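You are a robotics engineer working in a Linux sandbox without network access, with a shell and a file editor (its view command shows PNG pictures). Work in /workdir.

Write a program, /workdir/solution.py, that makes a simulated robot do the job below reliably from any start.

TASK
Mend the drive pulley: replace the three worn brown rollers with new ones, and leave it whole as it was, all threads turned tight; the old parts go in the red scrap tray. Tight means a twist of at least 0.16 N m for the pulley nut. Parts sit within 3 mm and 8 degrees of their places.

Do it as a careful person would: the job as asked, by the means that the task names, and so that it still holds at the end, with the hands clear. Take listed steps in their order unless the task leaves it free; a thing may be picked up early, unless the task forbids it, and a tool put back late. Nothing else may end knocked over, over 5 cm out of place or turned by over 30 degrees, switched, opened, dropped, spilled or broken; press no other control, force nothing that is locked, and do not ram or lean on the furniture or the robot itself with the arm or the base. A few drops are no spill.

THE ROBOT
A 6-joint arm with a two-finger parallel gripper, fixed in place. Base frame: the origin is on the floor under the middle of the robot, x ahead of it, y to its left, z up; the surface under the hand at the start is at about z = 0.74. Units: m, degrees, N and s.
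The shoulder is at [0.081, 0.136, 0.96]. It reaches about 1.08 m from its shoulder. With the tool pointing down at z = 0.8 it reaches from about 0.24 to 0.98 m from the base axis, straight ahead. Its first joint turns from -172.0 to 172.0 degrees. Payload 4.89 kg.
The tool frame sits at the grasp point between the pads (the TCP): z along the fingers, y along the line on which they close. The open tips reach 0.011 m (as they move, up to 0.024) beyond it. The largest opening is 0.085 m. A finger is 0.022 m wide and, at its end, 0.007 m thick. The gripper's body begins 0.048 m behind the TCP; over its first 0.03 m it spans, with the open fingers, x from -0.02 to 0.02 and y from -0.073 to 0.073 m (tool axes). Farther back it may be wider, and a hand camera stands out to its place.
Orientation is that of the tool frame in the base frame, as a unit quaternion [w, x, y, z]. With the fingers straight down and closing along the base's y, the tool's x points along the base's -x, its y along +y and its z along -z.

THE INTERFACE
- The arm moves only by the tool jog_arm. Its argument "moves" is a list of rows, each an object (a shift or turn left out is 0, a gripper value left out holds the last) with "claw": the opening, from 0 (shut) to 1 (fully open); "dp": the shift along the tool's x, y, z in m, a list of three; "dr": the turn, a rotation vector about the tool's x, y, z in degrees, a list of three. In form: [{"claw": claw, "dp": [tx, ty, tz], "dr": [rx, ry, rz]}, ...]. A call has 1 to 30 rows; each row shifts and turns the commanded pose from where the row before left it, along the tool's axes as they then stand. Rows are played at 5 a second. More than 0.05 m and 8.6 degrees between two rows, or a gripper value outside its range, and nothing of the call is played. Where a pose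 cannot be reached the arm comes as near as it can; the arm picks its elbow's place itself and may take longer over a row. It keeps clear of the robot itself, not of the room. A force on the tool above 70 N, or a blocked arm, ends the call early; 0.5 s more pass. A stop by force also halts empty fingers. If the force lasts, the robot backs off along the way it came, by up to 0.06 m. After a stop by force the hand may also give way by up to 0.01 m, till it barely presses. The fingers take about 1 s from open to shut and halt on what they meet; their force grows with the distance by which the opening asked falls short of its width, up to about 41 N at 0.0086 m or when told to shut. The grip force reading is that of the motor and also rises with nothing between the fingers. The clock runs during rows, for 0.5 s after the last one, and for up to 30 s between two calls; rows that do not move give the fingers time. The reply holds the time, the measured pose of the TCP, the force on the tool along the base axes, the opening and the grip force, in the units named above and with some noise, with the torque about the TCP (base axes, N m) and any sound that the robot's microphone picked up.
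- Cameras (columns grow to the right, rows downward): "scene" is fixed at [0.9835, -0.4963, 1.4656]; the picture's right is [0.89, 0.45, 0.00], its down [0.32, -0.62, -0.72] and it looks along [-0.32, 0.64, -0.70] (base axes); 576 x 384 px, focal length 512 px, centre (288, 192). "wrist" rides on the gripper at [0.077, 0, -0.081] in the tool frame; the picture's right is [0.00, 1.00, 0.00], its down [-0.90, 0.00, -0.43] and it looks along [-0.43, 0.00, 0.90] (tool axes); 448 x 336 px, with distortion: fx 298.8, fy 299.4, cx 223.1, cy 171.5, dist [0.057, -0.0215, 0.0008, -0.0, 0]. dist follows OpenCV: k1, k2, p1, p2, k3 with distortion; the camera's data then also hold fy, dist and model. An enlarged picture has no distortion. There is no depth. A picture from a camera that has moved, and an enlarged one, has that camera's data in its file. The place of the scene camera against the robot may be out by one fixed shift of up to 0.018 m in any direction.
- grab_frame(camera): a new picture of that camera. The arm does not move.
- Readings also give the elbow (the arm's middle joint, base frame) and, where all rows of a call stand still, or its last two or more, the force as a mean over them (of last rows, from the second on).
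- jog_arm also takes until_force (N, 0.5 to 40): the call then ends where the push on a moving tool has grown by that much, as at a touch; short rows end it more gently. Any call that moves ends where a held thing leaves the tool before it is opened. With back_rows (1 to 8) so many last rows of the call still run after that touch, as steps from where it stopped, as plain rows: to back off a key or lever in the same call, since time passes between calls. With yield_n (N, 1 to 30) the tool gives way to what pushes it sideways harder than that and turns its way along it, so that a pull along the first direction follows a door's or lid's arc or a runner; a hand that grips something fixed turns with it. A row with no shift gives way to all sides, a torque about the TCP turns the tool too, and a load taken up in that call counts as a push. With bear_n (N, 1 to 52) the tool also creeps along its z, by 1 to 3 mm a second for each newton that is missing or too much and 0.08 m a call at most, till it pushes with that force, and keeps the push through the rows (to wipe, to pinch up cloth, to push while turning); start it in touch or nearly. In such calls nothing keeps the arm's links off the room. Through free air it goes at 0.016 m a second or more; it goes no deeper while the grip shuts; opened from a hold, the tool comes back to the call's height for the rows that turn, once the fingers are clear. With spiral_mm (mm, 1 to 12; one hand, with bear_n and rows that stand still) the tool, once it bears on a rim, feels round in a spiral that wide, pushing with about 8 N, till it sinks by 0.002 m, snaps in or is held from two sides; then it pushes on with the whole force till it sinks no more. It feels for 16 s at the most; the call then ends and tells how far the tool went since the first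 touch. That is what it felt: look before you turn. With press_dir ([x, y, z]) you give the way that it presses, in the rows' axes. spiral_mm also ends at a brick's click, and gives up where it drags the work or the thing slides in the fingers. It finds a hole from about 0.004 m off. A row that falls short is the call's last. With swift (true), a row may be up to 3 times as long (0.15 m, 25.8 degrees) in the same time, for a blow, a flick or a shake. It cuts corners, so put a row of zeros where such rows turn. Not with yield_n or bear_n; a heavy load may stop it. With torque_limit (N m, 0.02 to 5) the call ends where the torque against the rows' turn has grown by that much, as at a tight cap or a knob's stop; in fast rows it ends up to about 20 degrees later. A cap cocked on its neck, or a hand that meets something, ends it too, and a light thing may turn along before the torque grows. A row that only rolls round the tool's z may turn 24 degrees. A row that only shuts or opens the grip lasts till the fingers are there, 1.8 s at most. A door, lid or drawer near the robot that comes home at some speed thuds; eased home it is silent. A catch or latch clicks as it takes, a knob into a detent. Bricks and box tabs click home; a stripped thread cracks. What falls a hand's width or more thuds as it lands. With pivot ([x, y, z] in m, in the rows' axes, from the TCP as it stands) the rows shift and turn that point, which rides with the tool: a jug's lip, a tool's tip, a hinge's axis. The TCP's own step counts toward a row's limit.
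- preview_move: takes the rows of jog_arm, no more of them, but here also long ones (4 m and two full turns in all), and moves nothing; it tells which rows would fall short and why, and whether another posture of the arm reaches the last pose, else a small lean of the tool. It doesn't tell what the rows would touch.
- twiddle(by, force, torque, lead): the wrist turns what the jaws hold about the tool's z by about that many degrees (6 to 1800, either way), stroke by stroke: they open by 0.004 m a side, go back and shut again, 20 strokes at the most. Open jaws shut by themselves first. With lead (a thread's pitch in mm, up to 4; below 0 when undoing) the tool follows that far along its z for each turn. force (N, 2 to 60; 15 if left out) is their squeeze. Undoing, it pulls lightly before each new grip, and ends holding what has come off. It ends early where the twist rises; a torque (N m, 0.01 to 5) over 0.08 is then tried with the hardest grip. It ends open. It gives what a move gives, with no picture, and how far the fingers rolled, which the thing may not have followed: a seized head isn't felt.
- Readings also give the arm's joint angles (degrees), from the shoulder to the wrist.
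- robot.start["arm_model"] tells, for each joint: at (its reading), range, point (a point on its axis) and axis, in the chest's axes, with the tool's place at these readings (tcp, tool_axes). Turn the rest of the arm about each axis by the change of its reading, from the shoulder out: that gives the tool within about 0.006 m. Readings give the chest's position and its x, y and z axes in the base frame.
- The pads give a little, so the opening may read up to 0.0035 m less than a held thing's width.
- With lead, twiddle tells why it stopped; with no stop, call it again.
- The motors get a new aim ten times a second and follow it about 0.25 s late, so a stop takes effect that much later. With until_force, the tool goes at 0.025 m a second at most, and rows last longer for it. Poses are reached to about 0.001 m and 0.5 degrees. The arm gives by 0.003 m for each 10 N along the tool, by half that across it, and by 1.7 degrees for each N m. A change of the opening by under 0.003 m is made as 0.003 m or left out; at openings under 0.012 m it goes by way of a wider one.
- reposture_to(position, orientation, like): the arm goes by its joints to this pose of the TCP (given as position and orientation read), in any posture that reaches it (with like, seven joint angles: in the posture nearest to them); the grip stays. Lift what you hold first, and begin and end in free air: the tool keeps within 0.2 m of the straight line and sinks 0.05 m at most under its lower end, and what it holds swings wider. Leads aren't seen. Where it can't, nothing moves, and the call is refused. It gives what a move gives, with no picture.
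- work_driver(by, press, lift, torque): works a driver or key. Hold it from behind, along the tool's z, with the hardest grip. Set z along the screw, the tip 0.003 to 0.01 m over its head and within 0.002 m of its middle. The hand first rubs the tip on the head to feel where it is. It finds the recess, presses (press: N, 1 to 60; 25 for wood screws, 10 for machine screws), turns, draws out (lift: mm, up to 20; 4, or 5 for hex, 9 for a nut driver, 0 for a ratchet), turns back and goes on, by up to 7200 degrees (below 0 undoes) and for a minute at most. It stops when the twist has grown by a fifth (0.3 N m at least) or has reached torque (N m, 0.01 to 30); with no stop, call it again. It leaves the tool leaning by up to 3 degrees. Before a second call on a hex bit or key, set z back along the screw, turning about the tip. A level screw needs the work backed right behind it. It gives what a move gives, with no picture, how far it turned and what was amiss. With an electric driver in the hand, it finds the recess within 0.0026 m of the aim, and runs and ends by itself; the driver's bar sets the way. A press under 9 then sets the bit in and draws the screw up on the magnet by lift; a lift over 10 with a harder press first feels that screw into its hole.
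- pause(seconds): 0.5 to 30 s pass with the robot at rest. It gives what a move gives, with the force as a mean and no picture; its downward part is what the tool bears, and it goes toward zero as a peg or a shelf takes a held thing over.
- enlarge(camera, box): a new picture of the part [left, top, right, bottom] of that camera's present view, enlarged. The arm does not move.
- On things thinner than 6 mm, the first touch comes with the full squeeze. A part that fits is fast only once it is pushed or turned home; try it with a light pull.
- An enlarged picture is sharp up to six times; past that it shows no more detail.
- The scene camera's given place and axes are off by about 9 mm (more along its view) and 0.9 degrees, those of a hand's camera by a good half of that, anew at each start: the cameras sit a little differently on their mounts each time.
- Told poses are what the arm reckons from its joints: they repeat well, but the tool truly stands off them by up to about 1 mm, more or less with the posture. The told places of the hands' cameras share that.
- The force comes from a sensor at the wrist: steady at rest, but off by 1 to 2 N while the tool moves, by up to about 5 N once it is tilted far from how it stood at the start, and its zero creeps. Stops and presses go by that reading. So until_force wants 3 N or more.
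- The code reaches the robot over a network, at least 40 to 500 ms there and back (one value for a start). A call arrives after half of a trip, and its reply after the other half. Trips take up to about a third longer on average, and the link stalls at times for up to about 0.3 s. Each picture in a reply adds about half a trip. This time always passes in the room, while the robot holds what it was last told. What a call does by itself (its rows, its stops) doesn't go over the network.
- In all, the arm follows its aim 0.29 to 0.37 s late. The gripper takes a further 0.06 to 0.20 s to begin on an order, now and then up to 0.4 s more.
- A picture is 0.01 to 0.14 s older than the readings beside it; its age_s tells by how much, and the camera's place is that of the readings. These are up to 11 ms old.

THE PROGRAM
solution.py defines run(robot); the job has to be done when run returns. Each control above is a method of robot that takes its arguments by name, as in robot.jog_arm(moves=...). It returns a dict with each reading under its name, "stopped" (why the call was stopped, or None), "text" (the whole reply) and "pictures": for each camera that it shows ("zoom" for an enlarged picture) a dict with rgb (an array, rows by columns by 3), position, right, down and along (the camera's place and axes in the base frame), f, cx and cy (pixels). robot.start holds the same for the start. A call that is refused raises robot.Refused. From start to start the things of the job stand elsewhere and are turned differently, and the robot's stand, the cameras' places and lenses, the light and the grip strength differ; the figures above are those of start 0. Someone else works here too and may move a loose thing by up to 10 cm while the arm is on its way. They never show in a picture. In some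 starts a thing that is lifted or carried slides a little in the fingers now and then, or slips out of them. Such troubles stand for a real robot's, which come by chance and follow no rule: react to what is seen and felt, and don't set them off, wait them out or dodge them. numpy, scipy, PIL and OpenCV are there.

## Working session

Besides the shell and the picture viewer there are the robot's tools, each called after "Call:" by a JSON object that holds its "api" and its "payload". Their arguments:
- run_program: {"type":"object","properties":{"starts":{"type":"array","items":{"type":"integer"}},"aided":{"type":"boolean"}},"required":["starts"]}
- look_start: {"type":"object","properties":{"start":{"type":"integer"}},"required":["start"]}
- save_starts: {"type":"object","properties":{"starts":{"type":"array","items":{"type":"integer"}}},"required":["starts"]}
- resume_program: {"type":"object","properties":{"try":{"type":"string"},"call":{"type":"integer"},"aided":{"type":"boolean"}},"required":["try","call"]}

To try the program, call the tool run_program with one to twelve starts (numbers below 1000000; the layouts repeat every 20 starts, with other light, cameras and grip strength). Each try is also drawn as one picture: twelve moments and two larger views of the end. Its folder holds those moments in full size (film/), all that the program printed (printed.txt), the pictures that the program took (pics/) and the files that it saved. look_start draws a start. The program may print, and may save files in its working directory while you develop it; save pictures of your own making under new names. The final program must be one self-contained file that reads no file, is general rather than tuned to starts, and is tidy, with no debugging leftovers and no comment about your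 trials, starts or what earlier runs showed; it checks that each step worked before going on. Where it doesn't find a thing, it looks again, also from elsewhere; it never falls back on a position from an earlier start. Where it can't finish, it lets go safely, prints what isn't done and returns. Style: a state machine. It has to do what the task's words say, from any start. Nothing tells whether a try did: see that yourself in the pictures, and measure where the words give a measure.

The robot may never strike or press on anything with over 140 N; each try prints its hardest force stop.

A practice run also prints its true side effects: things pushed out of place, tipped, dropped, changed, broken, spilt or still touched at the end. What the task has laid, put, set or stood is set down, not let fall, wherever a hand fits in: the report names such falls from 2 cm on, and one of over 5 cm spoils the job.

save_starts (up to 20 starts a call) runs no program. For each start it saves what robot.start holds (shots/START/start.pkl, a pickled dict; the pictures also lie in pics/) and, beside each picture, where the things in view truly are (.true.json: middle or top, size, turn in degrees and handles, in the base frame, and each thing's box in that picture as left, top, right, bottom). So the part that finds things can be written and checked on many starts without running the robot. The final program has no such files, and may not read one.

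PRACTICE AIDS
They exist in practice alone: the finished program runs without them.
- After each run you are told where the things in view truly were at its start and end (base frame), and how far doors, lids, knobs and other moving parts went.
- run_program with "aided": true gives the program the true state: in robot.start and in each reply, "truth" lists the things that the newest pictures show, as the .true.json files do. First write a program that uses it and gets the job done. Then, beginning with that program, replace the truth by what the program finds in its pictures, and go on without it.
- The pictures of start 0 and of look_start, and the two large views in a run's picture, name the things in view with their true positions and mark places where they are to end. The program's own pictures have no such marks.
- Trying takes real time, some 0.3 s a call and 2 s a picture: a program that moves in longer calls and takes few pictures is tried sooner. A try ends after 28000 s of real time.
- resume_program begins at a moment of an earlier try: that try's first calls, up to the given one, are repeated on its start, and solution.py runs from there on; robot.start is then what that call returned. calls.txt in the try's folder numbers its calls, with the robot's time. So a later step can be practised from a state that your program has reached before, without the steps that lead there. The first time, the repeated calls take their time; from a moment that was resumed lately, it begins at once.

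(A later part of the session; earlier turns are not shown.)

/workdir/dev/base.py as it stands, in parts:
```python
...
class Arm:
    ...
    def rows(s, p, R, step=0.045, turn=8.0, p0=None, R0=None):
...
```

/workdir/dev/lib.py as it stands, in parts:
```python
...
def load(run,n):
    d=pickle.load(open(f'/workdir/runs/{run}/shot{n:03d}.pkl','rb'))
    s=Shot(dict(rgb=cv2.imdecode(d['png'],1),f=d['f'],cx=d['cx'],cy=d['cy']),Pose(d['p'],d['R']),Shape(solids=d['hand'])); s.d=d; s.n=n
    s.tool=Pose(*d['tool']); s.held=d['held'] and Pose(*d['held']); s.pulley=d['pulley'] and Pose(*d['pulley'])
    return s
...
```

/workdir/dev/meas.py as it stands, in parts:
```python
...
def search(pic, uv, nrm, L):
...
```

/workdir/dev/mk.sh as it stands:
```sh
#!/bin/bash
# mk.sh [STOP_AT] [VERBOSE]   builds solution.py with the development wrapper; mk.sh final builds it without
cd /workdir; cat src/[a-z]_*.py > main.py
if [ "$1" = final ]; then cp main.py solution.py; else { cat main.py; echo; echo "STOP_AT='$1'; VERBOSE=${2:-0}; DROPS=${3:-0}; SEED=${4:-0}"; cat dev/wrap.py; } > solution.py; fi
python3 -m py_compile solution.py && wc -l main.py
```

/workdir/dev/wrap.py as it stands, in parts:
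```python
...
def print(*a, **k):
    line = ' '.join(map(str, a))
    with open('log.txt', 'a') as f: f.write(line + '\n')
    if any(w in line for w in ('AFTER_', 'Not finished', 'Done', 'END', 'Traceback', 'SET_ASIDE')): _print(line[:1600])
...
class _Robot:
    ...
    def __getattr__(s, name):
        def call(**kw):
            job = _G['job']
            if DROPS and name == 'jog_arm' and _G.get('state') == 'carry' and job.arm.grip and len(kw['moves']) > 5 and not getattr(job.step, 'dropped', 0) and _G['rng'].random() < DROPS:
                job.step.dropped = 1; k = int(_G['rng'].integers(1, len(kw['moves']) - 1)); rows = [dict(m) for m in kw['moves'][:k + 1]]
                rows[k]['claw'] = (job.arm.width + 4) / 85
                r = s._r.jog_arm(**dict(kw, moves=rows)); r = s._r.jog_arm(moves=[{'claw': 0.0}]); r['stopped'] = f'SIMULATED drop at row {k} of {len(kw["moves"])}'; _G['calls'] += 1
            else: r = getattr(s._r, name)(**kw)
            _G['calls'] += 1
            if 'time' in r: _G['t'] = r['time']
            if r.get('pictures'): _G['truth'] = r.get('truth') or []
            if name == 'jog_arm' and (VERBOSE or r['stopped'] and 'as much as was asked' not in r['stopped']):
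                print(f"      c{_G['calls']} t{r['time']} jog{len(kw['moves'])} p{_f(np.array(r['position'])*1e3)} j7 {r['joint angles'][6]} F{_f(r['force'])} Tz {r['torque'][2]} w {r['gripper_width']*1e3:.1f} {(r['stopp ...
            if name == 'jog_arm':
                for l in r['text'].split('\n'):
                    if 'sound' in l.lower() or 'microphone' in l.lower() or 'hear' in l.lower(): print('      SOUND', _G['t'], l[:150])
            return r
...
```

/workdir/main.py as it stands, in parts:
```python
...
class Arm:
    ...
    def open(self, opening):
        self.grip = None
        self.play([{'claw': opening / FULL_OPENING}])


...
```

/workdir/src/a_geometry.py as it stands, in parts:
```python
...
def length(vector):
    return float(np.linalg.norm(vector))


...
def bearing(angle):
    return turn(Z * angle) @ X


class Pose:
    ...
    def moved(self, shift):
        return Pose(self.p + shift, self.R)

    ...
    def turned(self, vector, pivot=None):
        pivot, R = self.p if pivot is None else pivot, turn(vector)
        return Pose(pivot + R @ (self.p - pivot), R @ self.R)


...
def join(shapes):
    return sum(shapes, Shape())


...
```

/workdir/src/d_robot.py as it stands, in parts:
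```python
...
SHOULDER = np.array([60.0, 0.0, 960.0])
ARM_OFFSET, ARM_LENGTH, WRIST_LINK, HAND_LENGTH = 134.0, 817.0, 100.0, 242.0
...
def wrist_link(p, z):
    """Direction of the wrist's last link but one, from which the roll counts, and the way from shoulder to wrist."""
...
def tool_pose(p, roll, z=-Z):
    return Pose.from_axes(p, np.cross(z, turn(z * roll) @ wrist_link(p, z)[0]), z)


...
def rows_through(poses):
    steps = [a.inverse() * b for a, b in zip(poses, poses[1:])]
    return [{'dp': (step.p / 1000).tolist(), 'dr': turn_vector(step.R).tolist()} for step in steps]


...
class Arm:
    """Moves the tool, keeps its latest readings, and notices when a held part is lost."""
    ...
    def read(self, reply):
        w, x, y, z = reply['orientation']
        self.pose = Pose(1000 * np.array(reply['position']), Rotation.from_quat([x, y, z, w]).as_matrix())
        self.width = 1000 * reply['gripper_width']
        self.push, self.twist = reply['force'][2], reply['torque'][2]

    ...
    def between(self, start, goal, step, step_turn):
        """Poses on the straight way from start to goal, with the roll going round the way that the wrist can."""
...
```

```bash
cd /workdir; sed -i "s/len(kw\['moves'\]) > 5 and not/len(kw['moves']) > 3 and not/" dev/wrap.py; dev/mk.sh none 1 0.08 1
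```

```text
1505 main.py
```

Call:
{"api": "run_program", "payload": {"starts": [15,16,17,18,19,0], "aided": true}}

```text
start 15: the program ran to its end; ended at 458 s after 266 calls; force stops 0; side effects: none; picture: runs/021_start15/film.png
truly, at the start (base frame, m): new blue roller middle [0.575, 0.29, 0.756], turned -123.0 degrees; new blue roller middle [0.612, 0.266, 0.756], turned -123.0 degrees; new blue roller middle [0.649, 0.243, 0.756], turned -123.0 degrees; ramp plate middle [0.753, 0.159, 0.804], turned -45.0 degrees; spacer ring middle [0.753, 0.159, 0.817], turned -45.0 degrees; pulley nut middle [0.753, 0.159, 0.829], turned -45.0 degrees; red scrap tray top [0.695, 0.05, 0.744], turned -36.0 degrees; red scrap tray middle [0.695, 0.05, 0.754], turned -36.0 degrees
truly, at the end (base frame, m): new blue roller middle [0.575, 0.29, 0.756], turned -123.0 degrees; new blue roller middle [0.612, 0.266, 0.756], turned -123.0 degrees; new blue roller middle [0.765, 0.119, 0.788], turned -10.0 degrees; white roller middle [0.783, 0.167, 0.786], turned 15.0 degrees; white roller middle [0.731, 0.181, 0.786], turned 135.0 degrees; white roller middle [0.744, 0.129, 0.786], turned -105.0 degrees; ramp plate middle [0.852, 0.026, 0.747], turned -30.0 degrees; spacer ring middle [0.779, 0.3, 0.746], turned -118.0 degrees; pulley nut middle [0.738, 0.279, 0.746], turned 60.0 degrees; worn brown roller middle [0.649, 0.055, 0.754], turned 0.0 degrees; worn brown roller middle [0.652, 0.076, 0.754], turned -165.0 degrees; worn brown roller middle [0.707, 0.064, 0.754], turned -30.0 degrees; red scrap tray top [0.695, 0.05, 0.744], turned -36.0 degrees; red scrap tray middle [0.695, 0.05, 0.754], turned -36.0 degrees; roller board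 middle [0.661, 0.342, 0.745], turned -33.0 degrees; brass thumb nut middle [0.583, 0.446, 0.764], turned -45.0 degrees
166s c87 AFTER_SLIP spacer ring to the mat w 0.0 z 876.2 roll 5 F 0.3 T 0.01
295s c161 AFTER_SLIP worn roller to the tray w 0.0 z 906.0 roll 24 F 1.0 T 0.0
354s c196 AFTER_SLIP new roller to the pulley w 0.0 z 856.2 roll 45 F 0.4 T -0.01
Not finished: too many tries at bringing the new roller to the pulley.
END t 457.9 bench 739.82 calls 266

start 16: the program ran to its end; ended at 571 s after 315 calls; force stops 0; side effects: none; picture: runs/021_start16/film.png
truly, at the start (base frame, m): new blue roller middle [0.554, -0.337, 0.756], turned -149.0 degrees; new blue roller middle [0.577, -0.375, 0.756], turned -149.0 degrees; new blue roller middle [0.6, -0.412, 0.756], turned -149.0 degrees; white roller middle [0.495, -0.439, 0.786], turned 90.0 degrees; ramp plate middle [0.495, -0.47, 0.804], turned -90.0 degrees; spacer ring middle [0.495, -0.47, 0.817], turned -90.0 degrees; pulley nut middle [0.495, -0.47, 0.829], turned -90.0 degrees; worn brown roller middle [0.522, -0.454, 0.786], turned 30.0 degrees; worn brown roller middle [0.468, -0.454, 0.786], turned 150.0 degrees; red scrap tray top [0.554, -0.613, 0.744], turned -56.0 degrees; brass thumb nut middle [0.578, -0.147, 0.764], turned -90.0 degrees; brass thumb nut middle [0.578, -0.097, 0.764], turned -90.0 degrees; brass thumb nut middle [0.578, -0.047, 0.764], turned -90.0 degrees; yellow air inlet middle [0.671, -0.14, 0.766], turned -90.0 degrees; nut board middle [0.623, -0.096, 0.748], turned -90.0 degrees; pressure gauge middle [0.671, -0.08, 0.77], turned -90.0 degrees
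truly, at the end (base frame, m): new blue roller middle [0.469, -0.454, 0.786], turned 150.0 degrees; new blue roller middle [0.522, -0.454, 0.786], turned 31.0 degrees; white roller middle [0.495, -0.438, 0.786], turned 91.0 degrees; ramp plate middle [0.495, -0.47, 0.804], turned -90.0 degrees; spacer ring middle [0.495, -0.469, 0.817], turned -90.0 degrees; pulley nut middle [0.495, -0.47, 0.829], turned -49.0 degrees; worn brown roller middle [0.569, -0.602, 0.754], turned -60.0 degrees; worn brown roller middle [0.523, -0.599, 0.754], turned -60.0 degrees; worn brown roller middle [0.55, -0.575, 0.754], turned 120.0 degrees; red scrap tray top [0.554, -0.613, 0.744], turned -56.0 degrees; red scrap tray middle [0.554, -0.613, 0.754], turned -56.0 degrees; roller board middle [0.654, -0.328, 0.745], turned -59.0 degrees; drive pulley leaflet middle [0.952, -0.515, 0.873], turned -103.0 degrees
391s c223 AFTER_SLIP ramp plate to the pulley w 0.0 z 870.7 roll 1 F 0.4 T 0.0
Done: the worn rollers are in the tray, the new ones are in, and the pulley nut is tight.
END t 570.8 bench 740.12 calls 315

start 17: the program ran to its end; ended at 598 s after 356 calls; force stops 0; side effects: none; picture: runs/021_start17/film.png
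truly, at the start (base frame, m): new blue roller middle [0.781, -0.417, 0.756], turned -176.0 degrees; new blue roller middle [0.785, -0.461, 0.756], turned -176.0 degrees; new blue roller middle [0.788, -0.505, 0.756], turned -176.0 degrees; white roller middle [0.722, -0.536, 0.786], turned -30.0 degrees; white roller middle [0.668, -0.536, 0.786], turned -150.0 degrees; ramp plate middle [0.695, -0.52, 0.804], turned -90.0 degrees; spacer ring middle [0.695, -0.52, 0.817], turned -90.0 degrees; pulley nut middle [0.695, -0.52, 0.829], turned -90.0 degrees; worn brown roller middle [0.695, -0.551, 0.786], turned -90.0 degrees; red scrap tray top [0.764, -0.68, 0.744], turned -105.0 degrees; brass thumb nut middle [0.778, -0.097, 0.764], turned -90.0 degrees; brass thumb nut middle [0.778, -0.147, 0.764], turned -90.0 degrees; brass thumb nut middle [0.828, -0.097, 0.764], turned -90.0 degrees; brass thumb nut middle [0.778, -0.197, 0.764], turned -90.0 degrees; pressure gauge middle [0.871, -0.13, 0.77], turned -90.0 degrees; nut board middle [0.823, -0.146, 0.748], turned -90.0 degrees
truly, at the end (base frame, m): new blue roller middle [0.668, -0.505, 0.786], turned 150.0 degrees; new blue roller middle [0.805, -0.328, 0.75], turned -30.0 degrees; new blue roller middle [0.674, -0.484, 0.787], turned 61.0 degrees; white roller middle [0.722, -0.536, 0.786], turned -30.0 degrees; white roller middle [0.695, -0.489, 0.786], turned 90.0 degrees; white roller middle [0.668, -0.536, 0.786], turned -150.0 degrees; ramp plate middle [0.68, -0.358, 0.747], turned -60.0 degrees; spacer ring middle [0.62, -0.437, 0.746], turned -90.0 degrees; pulley nut middle [0.653, -0.658, 0.746], turned -30.0 degrees; worn brown roller middle [0.792, -0.656, 0.754], turned -30.0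 degrees; worn brown roller middle [0.758, -0.649, 0.754], turned -60.0 degrees; worn brown roller middle [0.738, -0.708, 0.754], turned 120.0 degrees; red scrap tray top [0.764, -0.68, 0.744], turned -105.0 degrees; brass thumb nut middle [0.778, -0.197, 0.764], turned -90.0 degrees; yellow air inlet middle [0.871, -0.19, 0.766], turned -90.0 degrees; roller board middle [0.874, -0.454, 0.745], turned -86.0 degrees
143s c73 AFTER_SLIP pulley nut to the mat w 0.0 z 875.0 roll 4 F 0.2 T 0.0
358s c197 AFTER_SLIP new roller to the pulley w 0.0 z 876.4 roll -24 F 0.4 T 0.0
454s c258 AFTER_SLIP new roller to the pulley w 0.0 z 875.3 roll 37 F 0.2 T -0.01
578s c346 SET_ASIDE new roller to the pulley w 15.2 z 829.3 roll 40 F -0.2 T -0.01
Not finished: too many tries at bringing the new roller to the pulley.
588s c350 SET_ASIDE new roller to the pulley w 14.9 z 781.8 roll -3 F 1.0 T 0.02
END t 598.0 bench 739.82 calls 356

start 18: the program ran to its end; ended at 8 s after 9 calls; force stops 0; side effects: none; picture: runs/021_start18/film.png
truly, at the start (base frame, m): new blue roller middle [0.295, -0.629, 0.756], turned 125.0 degrees; new blue roller middle [0.259, -0.655, 0.756], turned 125.0 degrees; new blue roller middle [0.223, -0.68, 0.756], turned 125.0 degrees; white roller middle [0.146, -0.767, 0.786], turned 45.0 degrees; ramp plate middle [0.123, -0.788, 0.804], turned -135.0 degrees; spacer ring middle [0.124, -0.788, 0.817], turned -135.0 degrees; pulley nut middle [0.124, -0.788, 0.829], turned -135.0 degrees; worn brown roller middle [0.116, -0.759, 0.786], turned 105.0 degrees; red scrap tray top [0.034, -0.919, 0.744], turned -120.0 degrees
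truly, at the end (base frame, m): new blue roller middle [0.295, -0.629, 0.756], turned 125.0 degrees; new blue roller middle [0.259, -0.655, 0.756], turned 125.0 degrees; new blue roller middle [0.223, -0.68, 0.756], turned 125.0 degrees; white roller middle [0.146, -0.767, 0.786], turned 45.0 degrees; ramp plate middle [0.123, -0.788, 0.804], turned -135.0 degrees; spacer ring middle [0.124, -0.788, 0.817], turned -135.0 degrees; pulley nut middle [0.124, -0.788, 0.829], turned -135.0 degrees; worn brown roller middle [0.116, -0.759, 0.786], turned 105.0 degrees; red scrap tray top [0.034, -0.919, 0.744], turned -120.0 degrees
1s c2 AFTER_BUMP pulley nut to the mat w 85.1 z 1126.5 roll -121 F -0.2 T -0.03
2s c3 AFTER_BUMP pulley nut to the mat w 85.1 z 1126.3 roll -121 F -0.2 T -0.03
3s c4 AFTER_BUMP pulley nut to the mat w 85.1 z 1126.3 roll -121 F -0.2 T -0.03
4s c5 AFTER_BUMP pulley nut to the mat w 85.1 z 1126.3 roll -121 F -0.1 T -0.04
5s c6 AFTER_BUMP pulley nut to the mat w 85.1 z 1126.3 roll -121 F -0.1 T -0.03
6s c7 AFTER_BUMP pulley nut to the mat w 85.1 z 1126.3 roll -121 F -0.2 T -0.03
7s c8 AFTER_BUMP pulley nut to the mat w 85.1 z 1126.3 roll -121 F -0.1 T -0.03
Not finished: the hand keeps meeting something on its way.
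END t 7.8 bench 740.0 calls 9

start 19: the program ran to its end; ended at 571 s after 319 calls; force stops 0; side effects: none; picture: runs/021_start19/film.png
truly, at the start (base frame, m): new blue roller middle [0.537, -0.166, 0.756], turned 170.0 degrees; new blue roller middle [0.53, -0.21, 0.756], turned 170.0 degrees; new blue roller middle [0.523, -0.253, 0.756], turned 170.0 degrees; ramp plate middle [0.545, -0.37, 0.804], turned -90.0 degrees; spacer ring middle [0.545, -0.37, 0.817], turned -90.0 degrees; pulley nut middle [0.545, -0.37, 0.829], turned -90.0 degrees; red scrap tray top [0.603, -0.538, 0.744], turned -72.0 degrees; brass thumb nut middle [0.628, 0.053, 0.764], turned -90.0 degrees; brass thumb nut middle [0.678, 0.053, 0.764], turned -90.0 degrees; pressure gauge middle [0.721, 0.02, 0.77], turned -90.0 degrees; brass thumb nut middle [0.628, 0.003, 0.764], turned -90.0 degrees; brass thumb nut middle [0.628, -0.047, 0.764], turned -90.0 degrees; nut board middle [0.673, 0.004, 0.748], turned -90.0 degrees; yellow air inlet middle [0.721, -0.04, 0.766], turned -90.0 degrees; small lapped valve middle [0.674, 0.385, 0.78], turned -90.0 degrees; blue test plate middle [0.822, 0.007, 0.754], turned -90.0 degrees
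truly, at the end (base frame, m): ramp plate middle [0.545, -0.37, 0.804], turned -90.0 degrees; spacer ring middle [0.545, -0.369, 0.817], turned -91.0 degrees; pulley nut middle [0.545, -0.37, 0.829], turned 71.0 degrees; worn brown roller middle [0.62, -0.535, 0.754], turned -60.0 degrees; worn brown roller middle [0.577, -0.515, 0.754], turned -60.0 degrees; worn brown roller middle [0.608, -0.499, 0.754], turned 120.0 degrees; red scrap tray top [0.603, -0.538, 0.744], turned -72.0 degrees; red scrap tray middle [0.603, -0.538, 0.754], turned -72.0 degrees; roller board middle [0.618, -0.225, 0.745], turned -100.0 degrees
396s c226 AFTER_SLIP ramp plate to the pulley w 0.0 z 877.3 roll -2 F 0.4 T 0.0
Done: the worn rollers are in the tray, the new ones are in, and the pulley nut is tight.
END t 571.4 bench 739.92 calls 319

start 0: the program ran to its end; ended at 568 s after 325 calls; force stops 0; side effects: none; picture: runs/021_start0/film.png
truly, at the start (base frame, m): new blue roller middle [0.526, 0.21, 0.756], turned -140.0 degrees; new blue roller middle [0.554, 0.176, 0.756], turned -140.0 degrees; new blue roller middle [0.582, 0.142, 0.756], turned -140.0 degrees; ramp plate middle [0.647, 0.053, 0.804], turned -45.0 degrees; spacer ring middle [0.647, 0.053, 0.817], turned -45.0 degrees; pulley nut middle [0.647, 0.053, 0.829], turned -45.0 degrees; red scrap tray top [0.77, -0.112, 0.744], turned -29.0 degrees; roller board middle [0.623, 0.233, 0.745], turned -50.0 degrees; brass thumb nut middle [0.477, 0.34, 0.764], turned -45.0 degrees; red scrap tray middle [0.77, -0.112, 0.754], turned -29.0 degrees; brass thumb nut middle [0.442, 0.375, 0.764], turned -45.0 degrees
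truly, at the end (base frame, m): ramp plate middle [0.646, 0.053, 0.804], turned -45.0 degrees; spacer ring middle [0.646, 0.053, 0.817], turned -30.0 degrees; pulley nut middle [0.647, 0.053, 0.829], turned 177.0 degrees; worn brown roller middle [0.732, -0.111, 0.754], turned -30.0 degrees; worn brown roller middle [0.749, -0.079, 0.754], turned -30.0 degrees; worn brown roller middle [0.759, -0.126, 0.754], turned 150.0 degrees; red scrap tray top [0.77, -0.112, 0.744], turned -29.0 degrees; red scrap tray middle [0.77, -0.112, 0.754], turned -29.0 degrees
134s c74 AFTER_SLIP pulley nut to the mat w 0.0 z 875.8 roll -18 F 0.4 T 0.0
396s c232 AFTER_SLIP ramp plate to the pulley w 0.0 z 855.6 roll -6 F 0.0 T -0.01
Done: the worn rollers are in the tray, the new ones are in, and the pulley nut is tight.
END t 568.4 bench 739.82 calls 325
```

```bash
cd /workdir; cut -c1-260 runs/021_start18/log.txt | head -8; head -c 2500 runs/021_start18/calls.txt; python3 - <<'E'
import pickle,glob
for s in sorted(glob.glob('shots/*/start.pkl'),key=lambda s:int(s.split('/')[1])):
    d=pickle.load(open(s,'rb')); print(s.split('/')[1],d['position'],d['orientation'],d['joint angles'])
E
```

```text
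0s c0 FIND_PULLEY pulley nut to the mat w 85.1 z 1126.7 roll -123 F 0.0 T 0.0
      c2 t1.2 jog13 p[-245.0 -733.9 1126.5] j7 -120.8 F[-1.0 -0.3 -0.2] Tz -0.03 w 85.1 
1s c2 AFTER_BUMP pulley nut to the mat w 85.1 z 1126.5 roll -121 F -0.2 T -0.03
      c3 t2.1 jog1 p[-245.1 -733.9 1126.3] j7 -120.8 F[-0.8 0.0 -0.2] Tz -0.03 w 85.1 
2s c3 AFTER_BUMP pulley nut to the mat w 85.1 z 1126.3 roll -121 F -0.2 T -0.03
      c4 t3.1 jog1 p[-245.1 -733.9 1126.3] j7 -120.8 F[-0.7 -0.2 -0.2] Tz -0.03 w 85.1 
3s c4 AFTER_BUMP pulley nut to the mat w 85.1 z 1126.3 roll -121 F -0.2 T -0.03
      c5 t4.0 jog1 p[-245.1 -733.9 1126.3] j7 -120.8 F[-0.7 0.0 -0.1] Tz -0.04 w 85.1 
1 0.1 s grab_frame
2 1.2 s jog_arm
3 2.1 s jog_arm
4 3.1 s jog_arm
5 4.0 s jog_arm
6 5.0 s jog_arm
7 5.9 s jog_arm
8 6.8 s jog_arm
9 7.8 s jog_arm
0 [0.5577, 0.058, 1.0454] [0.0, 0.0, 1.0, 0.0] [-8.9, 0.4, 0.0, 104.0, 104.5, 90.0, -8.9]
1 [0.5006, -0.1552, 1.0657] [0.0, 0.0, 1.0, 0.0] [-36.1, -5.0, 0.0, 106.2, 101.2, 90.0, -36.1]
2 [0.5336, -0.2544, 1.0829] [0.0, 0.0, 1.0, -0.001] [-42.7, 4.4, 0.0, 94.2, 98.7, 90.0, -42.7]
3 [0.5034, -0.3175, 1.027] [-0.001, -0.001, 1.0, 0.0] [-49.8, 7.2, 0.0, 99.5, 106.6, 90.0, -49.9]
4 [0.5514, -0.1013, 1.1119] [0.0, 0.0, 1.0, 0.0] [-27.2, -1.0, 0.0, 95.5, 94.6, 90.0, -27.2]
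5 [0.5041, -0.3894, 1.0218] [0.0, 0.0, 1.0, 0.0] [-54.4, 13.5, 0.0, 92.8, 106.3, 90.0, -54.4]
6 [0.5961, -0.1459, 1.0954] [0.0, -0.001, 1.0, 0.0] [-29.2, 6.7, 0.0, 89.8, 96.5, 90.0, -29.2]
7 [0.545, -0.2433, 1.0466] [0.0, 0.0, 1.0, -0.001] [-40.9, 6.1, 0.0, 97.8, 104.0, 90.0, -40.9]
8 [0.144, -0.4843, 1.022] [0.0, 0.0, 1.0, 0.0] [-96.1, 0.0, 0.0, 108.0, 108.0, 90.0, -96.1]
9 [0.3514, -0.3235, 1.085] [0.0, -0.002, 1.0, 0.0] [-65.9, -10.0, 0.0, 107.6, 97.5, 90.0, -66.0]
10 [0.4133, -0.3779, 1.1118] [0.0, -0.001, 1.0, 0.0] [-62.0, 1.2, 0.0, 93.3, 94.6, 90.0, -62.1]
11 [0.5551, -0.071, 1.08] [0.0, 0.0, 1.0, 0.0] [-23.8, -0.7, 0.0, 99.9, 99.2, 90.0, -23.8]
12 [0.4494, 0.352, 1.0623] [-0.001, 0.0, 1.0, 0.0] [27.3, 3.3, 0.0, 98.5, 101.7, 90.0, 27.3]
13 [0.4059, -0.3294, 1.0331] [0.0, 0.0, 1.0, 0.0] [-59.9, -2.4, 0.0, 108.7, 106.2, 90.0, -59.9]
14 [0.0944, -0.5085, 1.0526] [0.0, 0.0, 1.0, 0.0] [-101.4, 1.4, 0.0, 101.9, 103.4, 90.0, -101.4]
15 [0.5602, 0.0052, 1.0413] [0.0, 0.0, 1.0, 0.0] [-14.9, 0.5, 0.0, 104.5, 105.0, 90.0, -14.9]
16 [0.4096, -0.2305, 1.066] [0.001, -0.001, 1.0, 0.0] [-52.1, -12.2, 0.0, 112.1, 100.0, 89.9, -52.2]
17 [0.5602, 0.0125, 1.0361] [0.0, 0.0, 1.0, 0.0] [-14.1, 0.7, 0.0, 105.1, 105.8, 90.0, -14.1]
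18 [-0.252, -0.7337, 1.1267] [0.0, 0.0, 1.0, 0.0] [-122.7, 47.5, 0.0, 24.3, 71.9, 90.0, -122.7]
19 [0.615, 0.1171, 1.045] [0.0, 0.0, 1.0, 0.0] [-1.8, 9.5, 0.0, 94.1, 103.6, 90.0, -1.8]
```

View /workdir/runs/021_start18/film.png

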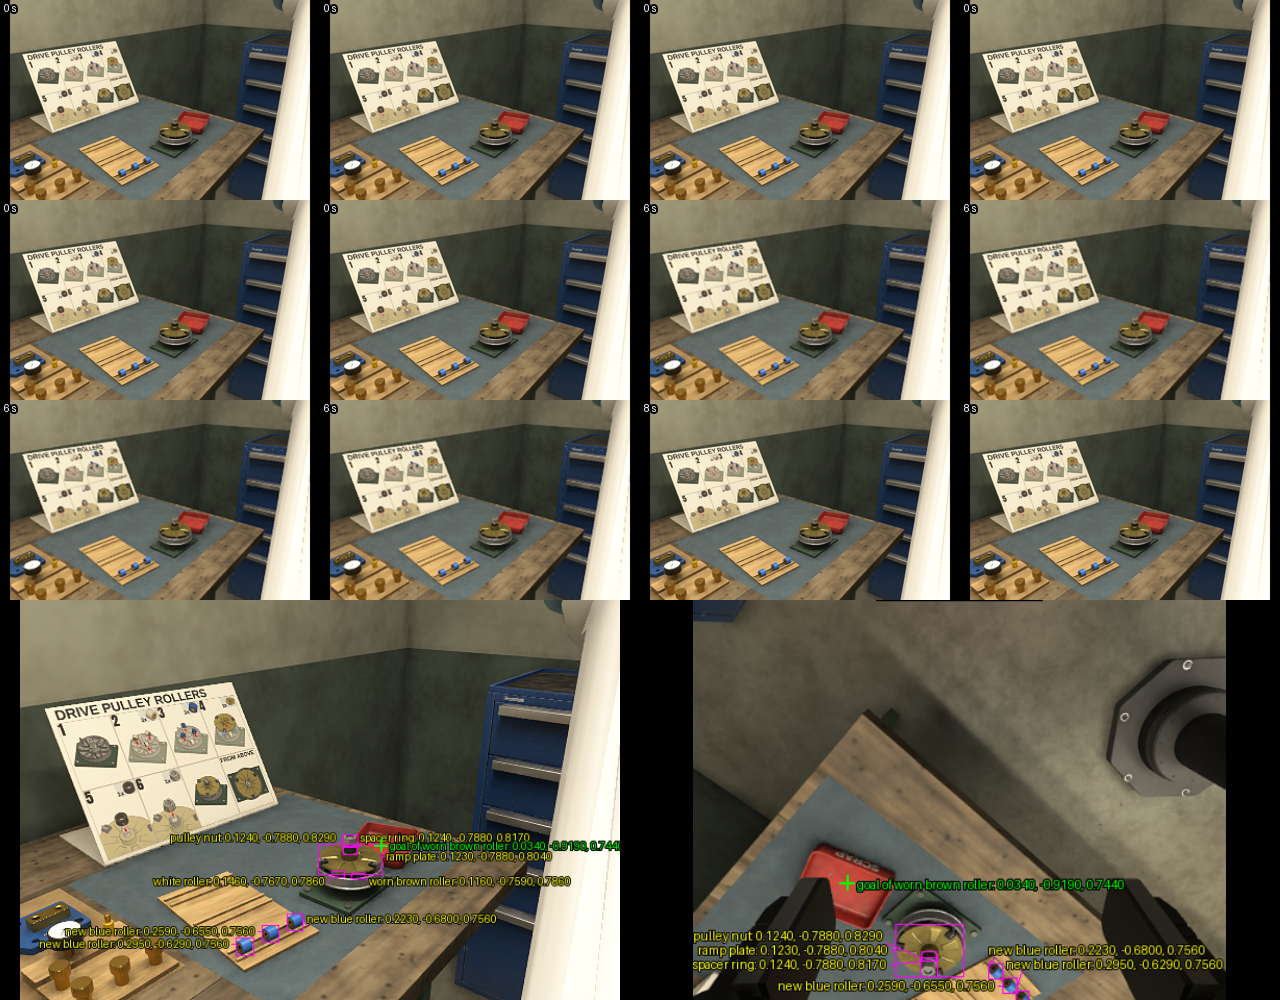

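```bash
cd /workdir; cat src/a_geometry.py src/b_parts.py src/c_vision.py src/d_robot.py > solution.py; cat >> solution.py <<'E'

def run(robot):
    arm=Arm(robot); here=arm.pose
    print(length(wrist_link(here.p,here.z)[1])/ARM_LENGTH, robot.start['elbow'], robot.start['chest position'])
    goal=tool_pose(np.array([80,-750,1096.7]),0)
    poses=[here]+arm.between(here,goal,45,22); rows=rows_through(poses)
    print(rows[0])
    print(robot.preview_move(moves=rows)['text'][:700])
    r=robot.jog_arm(moves=rows,swift=True); print(r['text'][:900])
E
```

```text
(no output)
```

Call:
{"api": "run_program", "payload": {"starts": [18], "aided": true}}

```text
start 18: the program ran to its end; ended at 1 s after 2 calls; force stops 0; side effects: none; picture: runs/022_start18/film.png
truly, at the start (base frame, m): new blue roller middle [0.295, -0.629, 0.756], turned 125.0 degrees; new blue roller middle [0.259, -0.655, 0.756], turned 125.0 degrees; new blue roller middle [0.223, -0.68, 0.756], turned 125.0 degrees; white roller middle [0.146, -0.767, 0.786], turned 45.0 degrees; ramp plate middle [0.123, -0.788, 0.804], turned -135.0 degrees; spacer ring middle [0.124, -0.788, 0.817], turned -135.0 degrees; pulley nut middle [0.124, -0.788, 0.829], turned -135.0 degrees; worn brown roller middle [0.116, -0.759, 0.786], turned 105.0 degrees; red scrap tray top [0.034, -0.919, 0.744], turned -120.0 degrees
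truly, at the end (base frame, m): new blue roller middle [0.295, -0.629, 0.756], turned 125.0 degrees; new blue roller middle [0.259, -0.655, 0.756], turned 125.0 degrees; new blue roller middle [0.223, -0.68, 0.756], turned 125.0 degrees; white roller middle [0.146, -0.767, 0.786], turned 45.0 degrees; ramp plate middle [0.123, -0.788, 0.804], turned -135.0 degrees; spacer ring middle [0.124, -0.788, 0.817], turned -135.0 degrees; pulley nut middle [0.124, -0.788, 0.829], turned -135.0 degrees; worn brown roller middle [0.116, -0.759, 0.786], turned 105.0 degrees; red scrap tray top [0.034, -0.919, 0.744], turned -120.0 degrees
0.9773169963638885 [-0.104, -0.2681, 1.2469] [-0.0001, 0.0001, 0.9601]
{'dp': [-0.0415, -0.002037500000000023, 0.00375], 'dr': [0.0, 0.0, 12.655220692002]}
would fall short: row 1, 2, 3, 4, 5, 6, 7, 8 (row 1: the arm would meet the robot's body; short by 0.034 m and 10.0 degrees; another posture of the arm reaches the last pose)
time: 1.0
position: [-0.244, -0.7346, 1.1262]
orientation: [0.0, 0.019, 1.0, 0.0]
force: [-0.5, 0.2, -0.1]
torque: [-0.02, -0.07, -0.02]
gripper_width: 0.0851
gripper_force: 0.1
joint angles: [-122.2, 46.7, 0.0, 26.0, 72.7, 90.0, -120.0]
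elbow: [-0.099, -0.2652, 1.2521]
out of reach, approached as far as the arm can: row 1 (row 1: the arm would meet the robot's body; short by 0.034 m and 10.0 degrees)
joints allow a turn about the tool's z of: [290.0, -50.0]
chest position: [-0.0001, 0.0001, 0.9601]
chest axes: [[1.0, 0.0, 0.0], [0.0, 1.0, 0.0], [0.0, 0.0, 1.0]]
```

```bash
cd /workdir; python3 - <<'E'
import pickle,json
d=pickle.load(open('shots/18/start.pkl','rb'))
print({k:v for k,v in d.items() if k not in('pictures','arm_model','text','truth')})
print(d['pictures']['scene']['position'],d['pictures']['scene']['along'])
print(json.dumps(d['arm_model'],default=str)[:1500])
E
cat src/a_geometry.py src/b_parts.py src/c_vision.py src/d_robot.py > solution.py; cat >> solution.py <<'E'

def run(robot):
    arm=Arm(robot); here=arm.pose
    def pv(name,poses):
        print(name, robot.preview_move(moves=rows_through([here]+poses))['text'][:230])
    for name,d in (('+x',(30,0,0)),('-x',(-10,10,0)),('+y',(0,30,0)),('down',(0,0,-30)),('in',(12,28,0))):
        pv(name,[here.moved(np.array(d)*k) for k in (0.2,1,2,4)])
    for a in (10,-10): pv(f'roll {a}',[here.turned(-Z*a*k) for k in (0.2,1,2,4)])
    for a in (5,-5): pv(f'about {a}',[here.turned(Z*a*k,SHOULDER) for k in (0.2,1,2,4)])
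    goal=tool_pose(np.array([80,-750,1096.7]),0)
    q=Rotation.from_matrix(goal.R).as_quat()
    try:
        r=robot.reposture_to(position=(goal.p/1000).tolist(),orientation=[q[3],*q[:3]]); print(r['text'][:700])
    except robot.Refused as e: print('refused',e)
E
```

```text
{'stopped': None, 'time': 0.0, 'position': [-0.252, -0.7337, 1.1267], 'orientation': [0.0, 0.0, 1.0, 0.0], 'force': [0.0, 0.0, 0.0], 'torque': [0.0, 0.0, 0.0], 'gripper_width': 0.0851, 'gripper_force': 0.1, 'joint angles': [-122.7, 47.5, 0.0, 24.3, 71.9, 90.0, -122.7], 'elbow': [-0.104, -0.2681, 1.2469], 'chest position': [-0.0001, 0.0001, 0.9601], 'chest axes': [[1.0, -0.0002, 0.0], [0.0002, 1.0, 0.0], [0.0, 0.0, 1.0]]}
[0.2645 0.017  1.2291] [-0.1166 -0.9215 -0.3706]
{"at": [-122.7, 47.53, 0.0, 24.35, 71.89, 89.99, -122.69], "range": [[-170.0, 170.0], [-95.0, 112.0], [0.0, 0.0], [2.0, 164.0], [-66.0, 273.0], [-170.0, 170.0], [-175.0, 175.0]], "point": [[0.06, 0.0, 0.0], [0.1761, -0.0746, 0.0], [0.1761, -0.0746, 0.0], [-0.1035, -0.2676, 0.287], [-0.3047, -0.5811, 0.4089], [-0.1979, -0.6497, 0.4089], [-0.2519, -0.7339, 0.309]], "axis": [[0.0, 0.0, 1.0], [0.8415, -0.5402, 0.0], [0.0, 0.0, 0.0], [0.8415, -0.5402, 0.0], [-0.8415, 0.5402, 0.0], [0.5402, 0.8415, -0.0004], [0.0, -0.0004, -1.0]], "slides": [false, false, false, false, false, false, false], "tcp": [-0.2519, -0.7339, 0.1669], "tool_axes": [[-1.0, 0.0002, 0.0], [0.0002, 1.0, -0.0004], [0.0, -0.0004, -1.0]]}
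```

Call:
{"api": "run_program", "payload": {"starts": [18], "aided": true}}

```text
start 18: the program ran to its end; ended at 4 s after 10 calls; force stops 0; side effects: none; picture: runs/023_start18/film.png
truly, at the start (base frame, m): new blue roller middle [0.295, -0.629, 0.756], turned 125.0 degrees; new blue roller middle [0.259, -0.655, 0.756], turned 125.0 degrees; new blue roller middle [0.223, -0.68, 0.756], turned 125.0 degrees; white roller middle [0.146, -0.767, 0.786], turned 45.0 degrees; ramp plate middle [0.123, -0.788, 0.804], turned -135.0 degrees; spacer ring middle [0.124, -0.788, 0.817], turned -135.0 degrees; pulley nut middle [0.124, -0.788, 0.829], turned -135.0 degrees; worn brown roller middle [0.116, -0.759, 0.786], turned 105.0 degrees; red scrap tray top [0.034, -0.919, 0.744], turned -120.0 degrees
truly, at the end (base frame, m): new blue roller middle [0.295, -0.629, 0.756], turned 125.0 degrees; new blue roller middle [0.259, -0.655, 0.756], turned 125.0 degrees; new blue roller middle [0.223, -0.68, 0.756], turned 125.0 degrees; white roller middle [0.146, -0.767, 0.786], turned 45.0 degrees; ramp plate middle [0.123, -0.788, 0.804], turned -135.0 degrees; spacer ring middle [0.124, -0.788, 0.817], turned -135.0 degrees; pulley nut middle [0.124, -0.788, 0.829], turned -135.0 degrees; worn brown roller middle [0.116, -0.759, 0.786], turned 105.0 degrees; red scrap tray top [0.034, -0.919, 0.744], turned -120.0 degrees; red scrap tray middle [0.034, -0.919, 0.754], turned -120.0 degrees; roller board middle [0.311, -0.728, 0.745], turned -145.0 degrees
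+x would fall short: row 2, 3, 4 (row 2: the arm would meet the robot's body; short by 0.022 m and 0.0 degrees; no clear posture reaches the last pose from here; it does with the tool turned by [0.0, 15.0, 0.0] degrees about the base
-x would fall short: row 2, 3, 4 (row 2: the arm would meet the robot's body; short by 0.011 m and 0.0 degrees; no clear posture reaches the last pose from here; it does with the tool turned by [-11.0, -11.0, 0.0] degrees about the b
+y would fall short: row 1, 2, 3, 4 (row 1: the arm would meet the robot's body; short by 0.004 m and 0.0 degrees; no clear posture reaches the last pose from here; it does with the tool turned by [0.0, -30.0, 0.0] degrees about the 
down would fall short: row 2, 3, 4 (row 2: the arm would meet the robot's body; short by 0.024 m and 0.0 degrees; no clear posture reaches the last pose from here; it does with the tool turned by [0.0, 30.0, 0.0] degrees about the base
in would fall short: row 1, 2, 3, 4 (row 1: the arm would meet the robot's body; short by 0.005 m and 0.0 degrees; no clear posture reaches the last pose from here)
roll 10 every row is in reach
roll -10 every row is in reach
about 5 every row is in reach
about -5 would fall short: row 2, 3, 4 (row 2: the arm would meet the robot's body; short by 0.057 m and 4.0 degrees; no clear posture reaches the last pose from here)
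time: 4.0
position: [0.0805, -0.7506, 1.0969]
orientation: [-0.001, 0.759, 0.651, -0.001]
force: [-0.5, -0.3, 0.2]
torque: [0.04, -0.05, 0.0]
gripper_width: 0.0851
gripper_force: 0.1
joint angles: [-98.7, 35.7, 0.0, 49.3, 85.1, 90.1, 0.0]
elbow: [0.029, -0.2462, 1.3051]
chest position: [-0.0001, 0.0001, 0.9601]
chest axes: [[1.0, 0.0001, 0.0], [-0.0001, 1.0, 0.0], [0.0, 0.0, 1.0]]
```

```bash
cd /workdir; cat src/a_geometry.py src/b_parts.py src/c_vision.py src/d_robot.py > solution.py; cat >> solution.py <<'E'

import re
def run(robot):
    arm=Arm(robot)
    goal=tool_pose(np.array([600,0,1100.0]),0)
    q=Rotation.from_matrix(goal.R).as_quat()
    r=robot.reposture_to(position=(goal.p/1000).tolist(),orientation=[q[3],*q[:3]],like=[-14,5,0,95,100,90,0]); arm.read(r); here=arm.pose; print(r['joint angles'])
    for sign in (-1,1):
      for z in (770,876,1060):
        out=[]
        for rad in (350,450,600,750,850):
            A=np.arange(0,170,6)*sign
            poses=[tool_pose(np.append((SHOULDER+rad*bearing(a))[:2],z),0) for a in A]
            t=robot.preview_move(moves=rows_through([here]+poses))['text']
            m=re.search(r'\(row (\d+): ([^;]*)',t)
            out.append(f"{rad}: {A[int(m[1])-1]} {m[2][-12:]}" if m else f'{rad}: ok')
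        print(z,'|'.join(out))
E
```

```text
(no output)
```

Call:
{"api": "run_program", "payload": {"starts": [18,0], "aided": true}}

```text
start 18: the program ran to its end; ended at 6 s after 31 calls; force stops 0; side effects: none; picture: runs/024_start18/film.png
truly, at the start (base frame, m): new blue roller middle [0.295, -0.629, 0.756], turned 125.0 degrees; new blue roller middle [0.259, -0.655, 0.756], turned 125.0 degrees; new blue roller middle [0.223, -0.68, 0.756], turned 125.0 degrees; white roller middle [0.146, -0.767, 0.786], turned 45.0 degrees; ramp plate middle [0.123, -0.788, 0.804], turned -135.0 degrees; spacer ring middle [0.124, -0.788, 0.817], turned -135.0 degrees; pulley nut middle [0.124, -0.788, 0.829], turned -135.0 degrees; worn brown roller middle [0.116, -0.759, 0.786], turned 105.0 degrees; red scrap tray top [0.034, -0.919, 0.744], turned -120.0 degrees
truly, at the end (base frame, m): new blue roller middle [0.295, -0.629, 0.756], turned 125.0 degrees; new blue roller middle [0.259, -0.655, 0.756], turned 125.0 degrees; new blue roller middle [0.223, -0.68, 0.756], turned 125.0 degrees; white roller middle [0.146, -0.767, 0.786], turned 45.0 degrees; ramp plate middle [0.123, -0.788, 0.804], turned -135.0 degrees; spacer ring middle [0.124, -0.788, 0.817], turned -135.0 degrees; pulley nut middle [0.124, -0.788, 0.829], turned -135.0 degrees; worn brown roller middle [0.116, -0.759, 0.786], turned 105.0 degrees; red scrap tray top [0.034, -0.919, 0.744], turned -120.0 degrees
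[-14.3, 4.5, 0.0, 91.5, 95.9, 89.9, 0.3]
770 350: -90 robot's body|450: -96 robot's body|600: -102 robot's body|750: -120 robot's body|850: -162 he shoulder)
876 350: -90 robot's body|450: -102 robot's body|600: -102 robot's body|750: -108 robot's body|850: -162 he shoulder)
1060 350: -90 robot's body|450: -96 robot's body|600: -102 robot's body|750: -108 robot's body|850: -162 he shoulder)
770 350: 168 robot's body|450: ok|600: ok|750: ok|850: ok
876 350: 120 robot's body|450: 150 robot's body|600: ok|750: ok|850: ok
1060 350: 60 robot's body|450: 120 robot's body|600: 162 robot's body|750: ok|850: ok

start 0: the program ran to its end; ended at 3 s after 31 calls; force stops 0; side effects: none; picture: runs/024_start0/film.png
truly, at the start (base frame, m): new blue roller middle [0.526, 0.21, 0.756], turned -140.0 degrees; new blue roller middle [0.554, 0.176, 0.756], turned -140.0 degrees; new blue roller middle [0.582, 0.142, 0.756], turned -140.0 degrees; ramp plate middle [0.647, 0.053, 0.804], turned -45.0 degrees; spacer ring middle [0.647, 0.053, 0.817], turned -45.0 degrees; pulley nut middle [0.647, 0.053, 0.829], turned -45.0 degrees; red scrap tray top [0.77, -0.112, 0.744], turned -29.0 degrees; roller board middle [0.623, 0.233, 0.745], turned -50.0 degrees; brass thumb nut middle [0.477, 0.34, 0.764], turned -45.0 degrees; red scrap tray middle [0.77, -0.112, 0.754], turned -29.0 degrees; brass thumb nut middle [0.442, 0.375, 0.764], turned -45.0 degrees
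truly, at the end (base frame, m): new blue roller middle [0.526, 0.21, 0.756], turned -140.0 degrees; new blue roller middle [0.554, 0.176, 0.756], turned -140.0 degrees; new blue roller middle [0.582, 0.142, 0.756], turned -140.0 degrees; ramp plate middle [0.647, 0.053, 0.804], turned -45.0 degrees; spacer ring middle [0.647, 0.053, 0.817], turned -45.0 degrees; pulley nut middle [0.647, 0.053, 0.829], turned -45.0 degrees; red scrap tray top [0.77, -0.112, 0.744], turned -29.0 degrees; red scrap tray middle [0.77, -0.112, 0.754], turned -29.0 degrees; roller board middle [0.623, 0.233, 0.745], turned -50.0 degrees
[-14.4, 4.4, 0.0, 91.7, 96.3, 90.0, 0.1]
770 350: -84 robot's body|450: -96 robot's body|600: -102 robot's body|750: -120 robot's body|850: -162 he shoulder)
876 350: -90 robot's body|450: -102 robot's body|600: -102 robot's body|750: -108 robot's body|850: -162 he shoulder)
1060 350: -90 robot's body|450: -96 robot's body|600: -102 robot's body|750: -108 robot's body|850: -162 he shoulder)
770 350: 168 robot's body|450: ok|600: ok|750: ok|850: ok
876 350: 120 robot's body|450: 150 robot's body|600: ok|750: ok|850: ok
1060 350: 60 robot's body|450: 120 robot's body|600: 162 robot's body|750: ok|850: ok
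```

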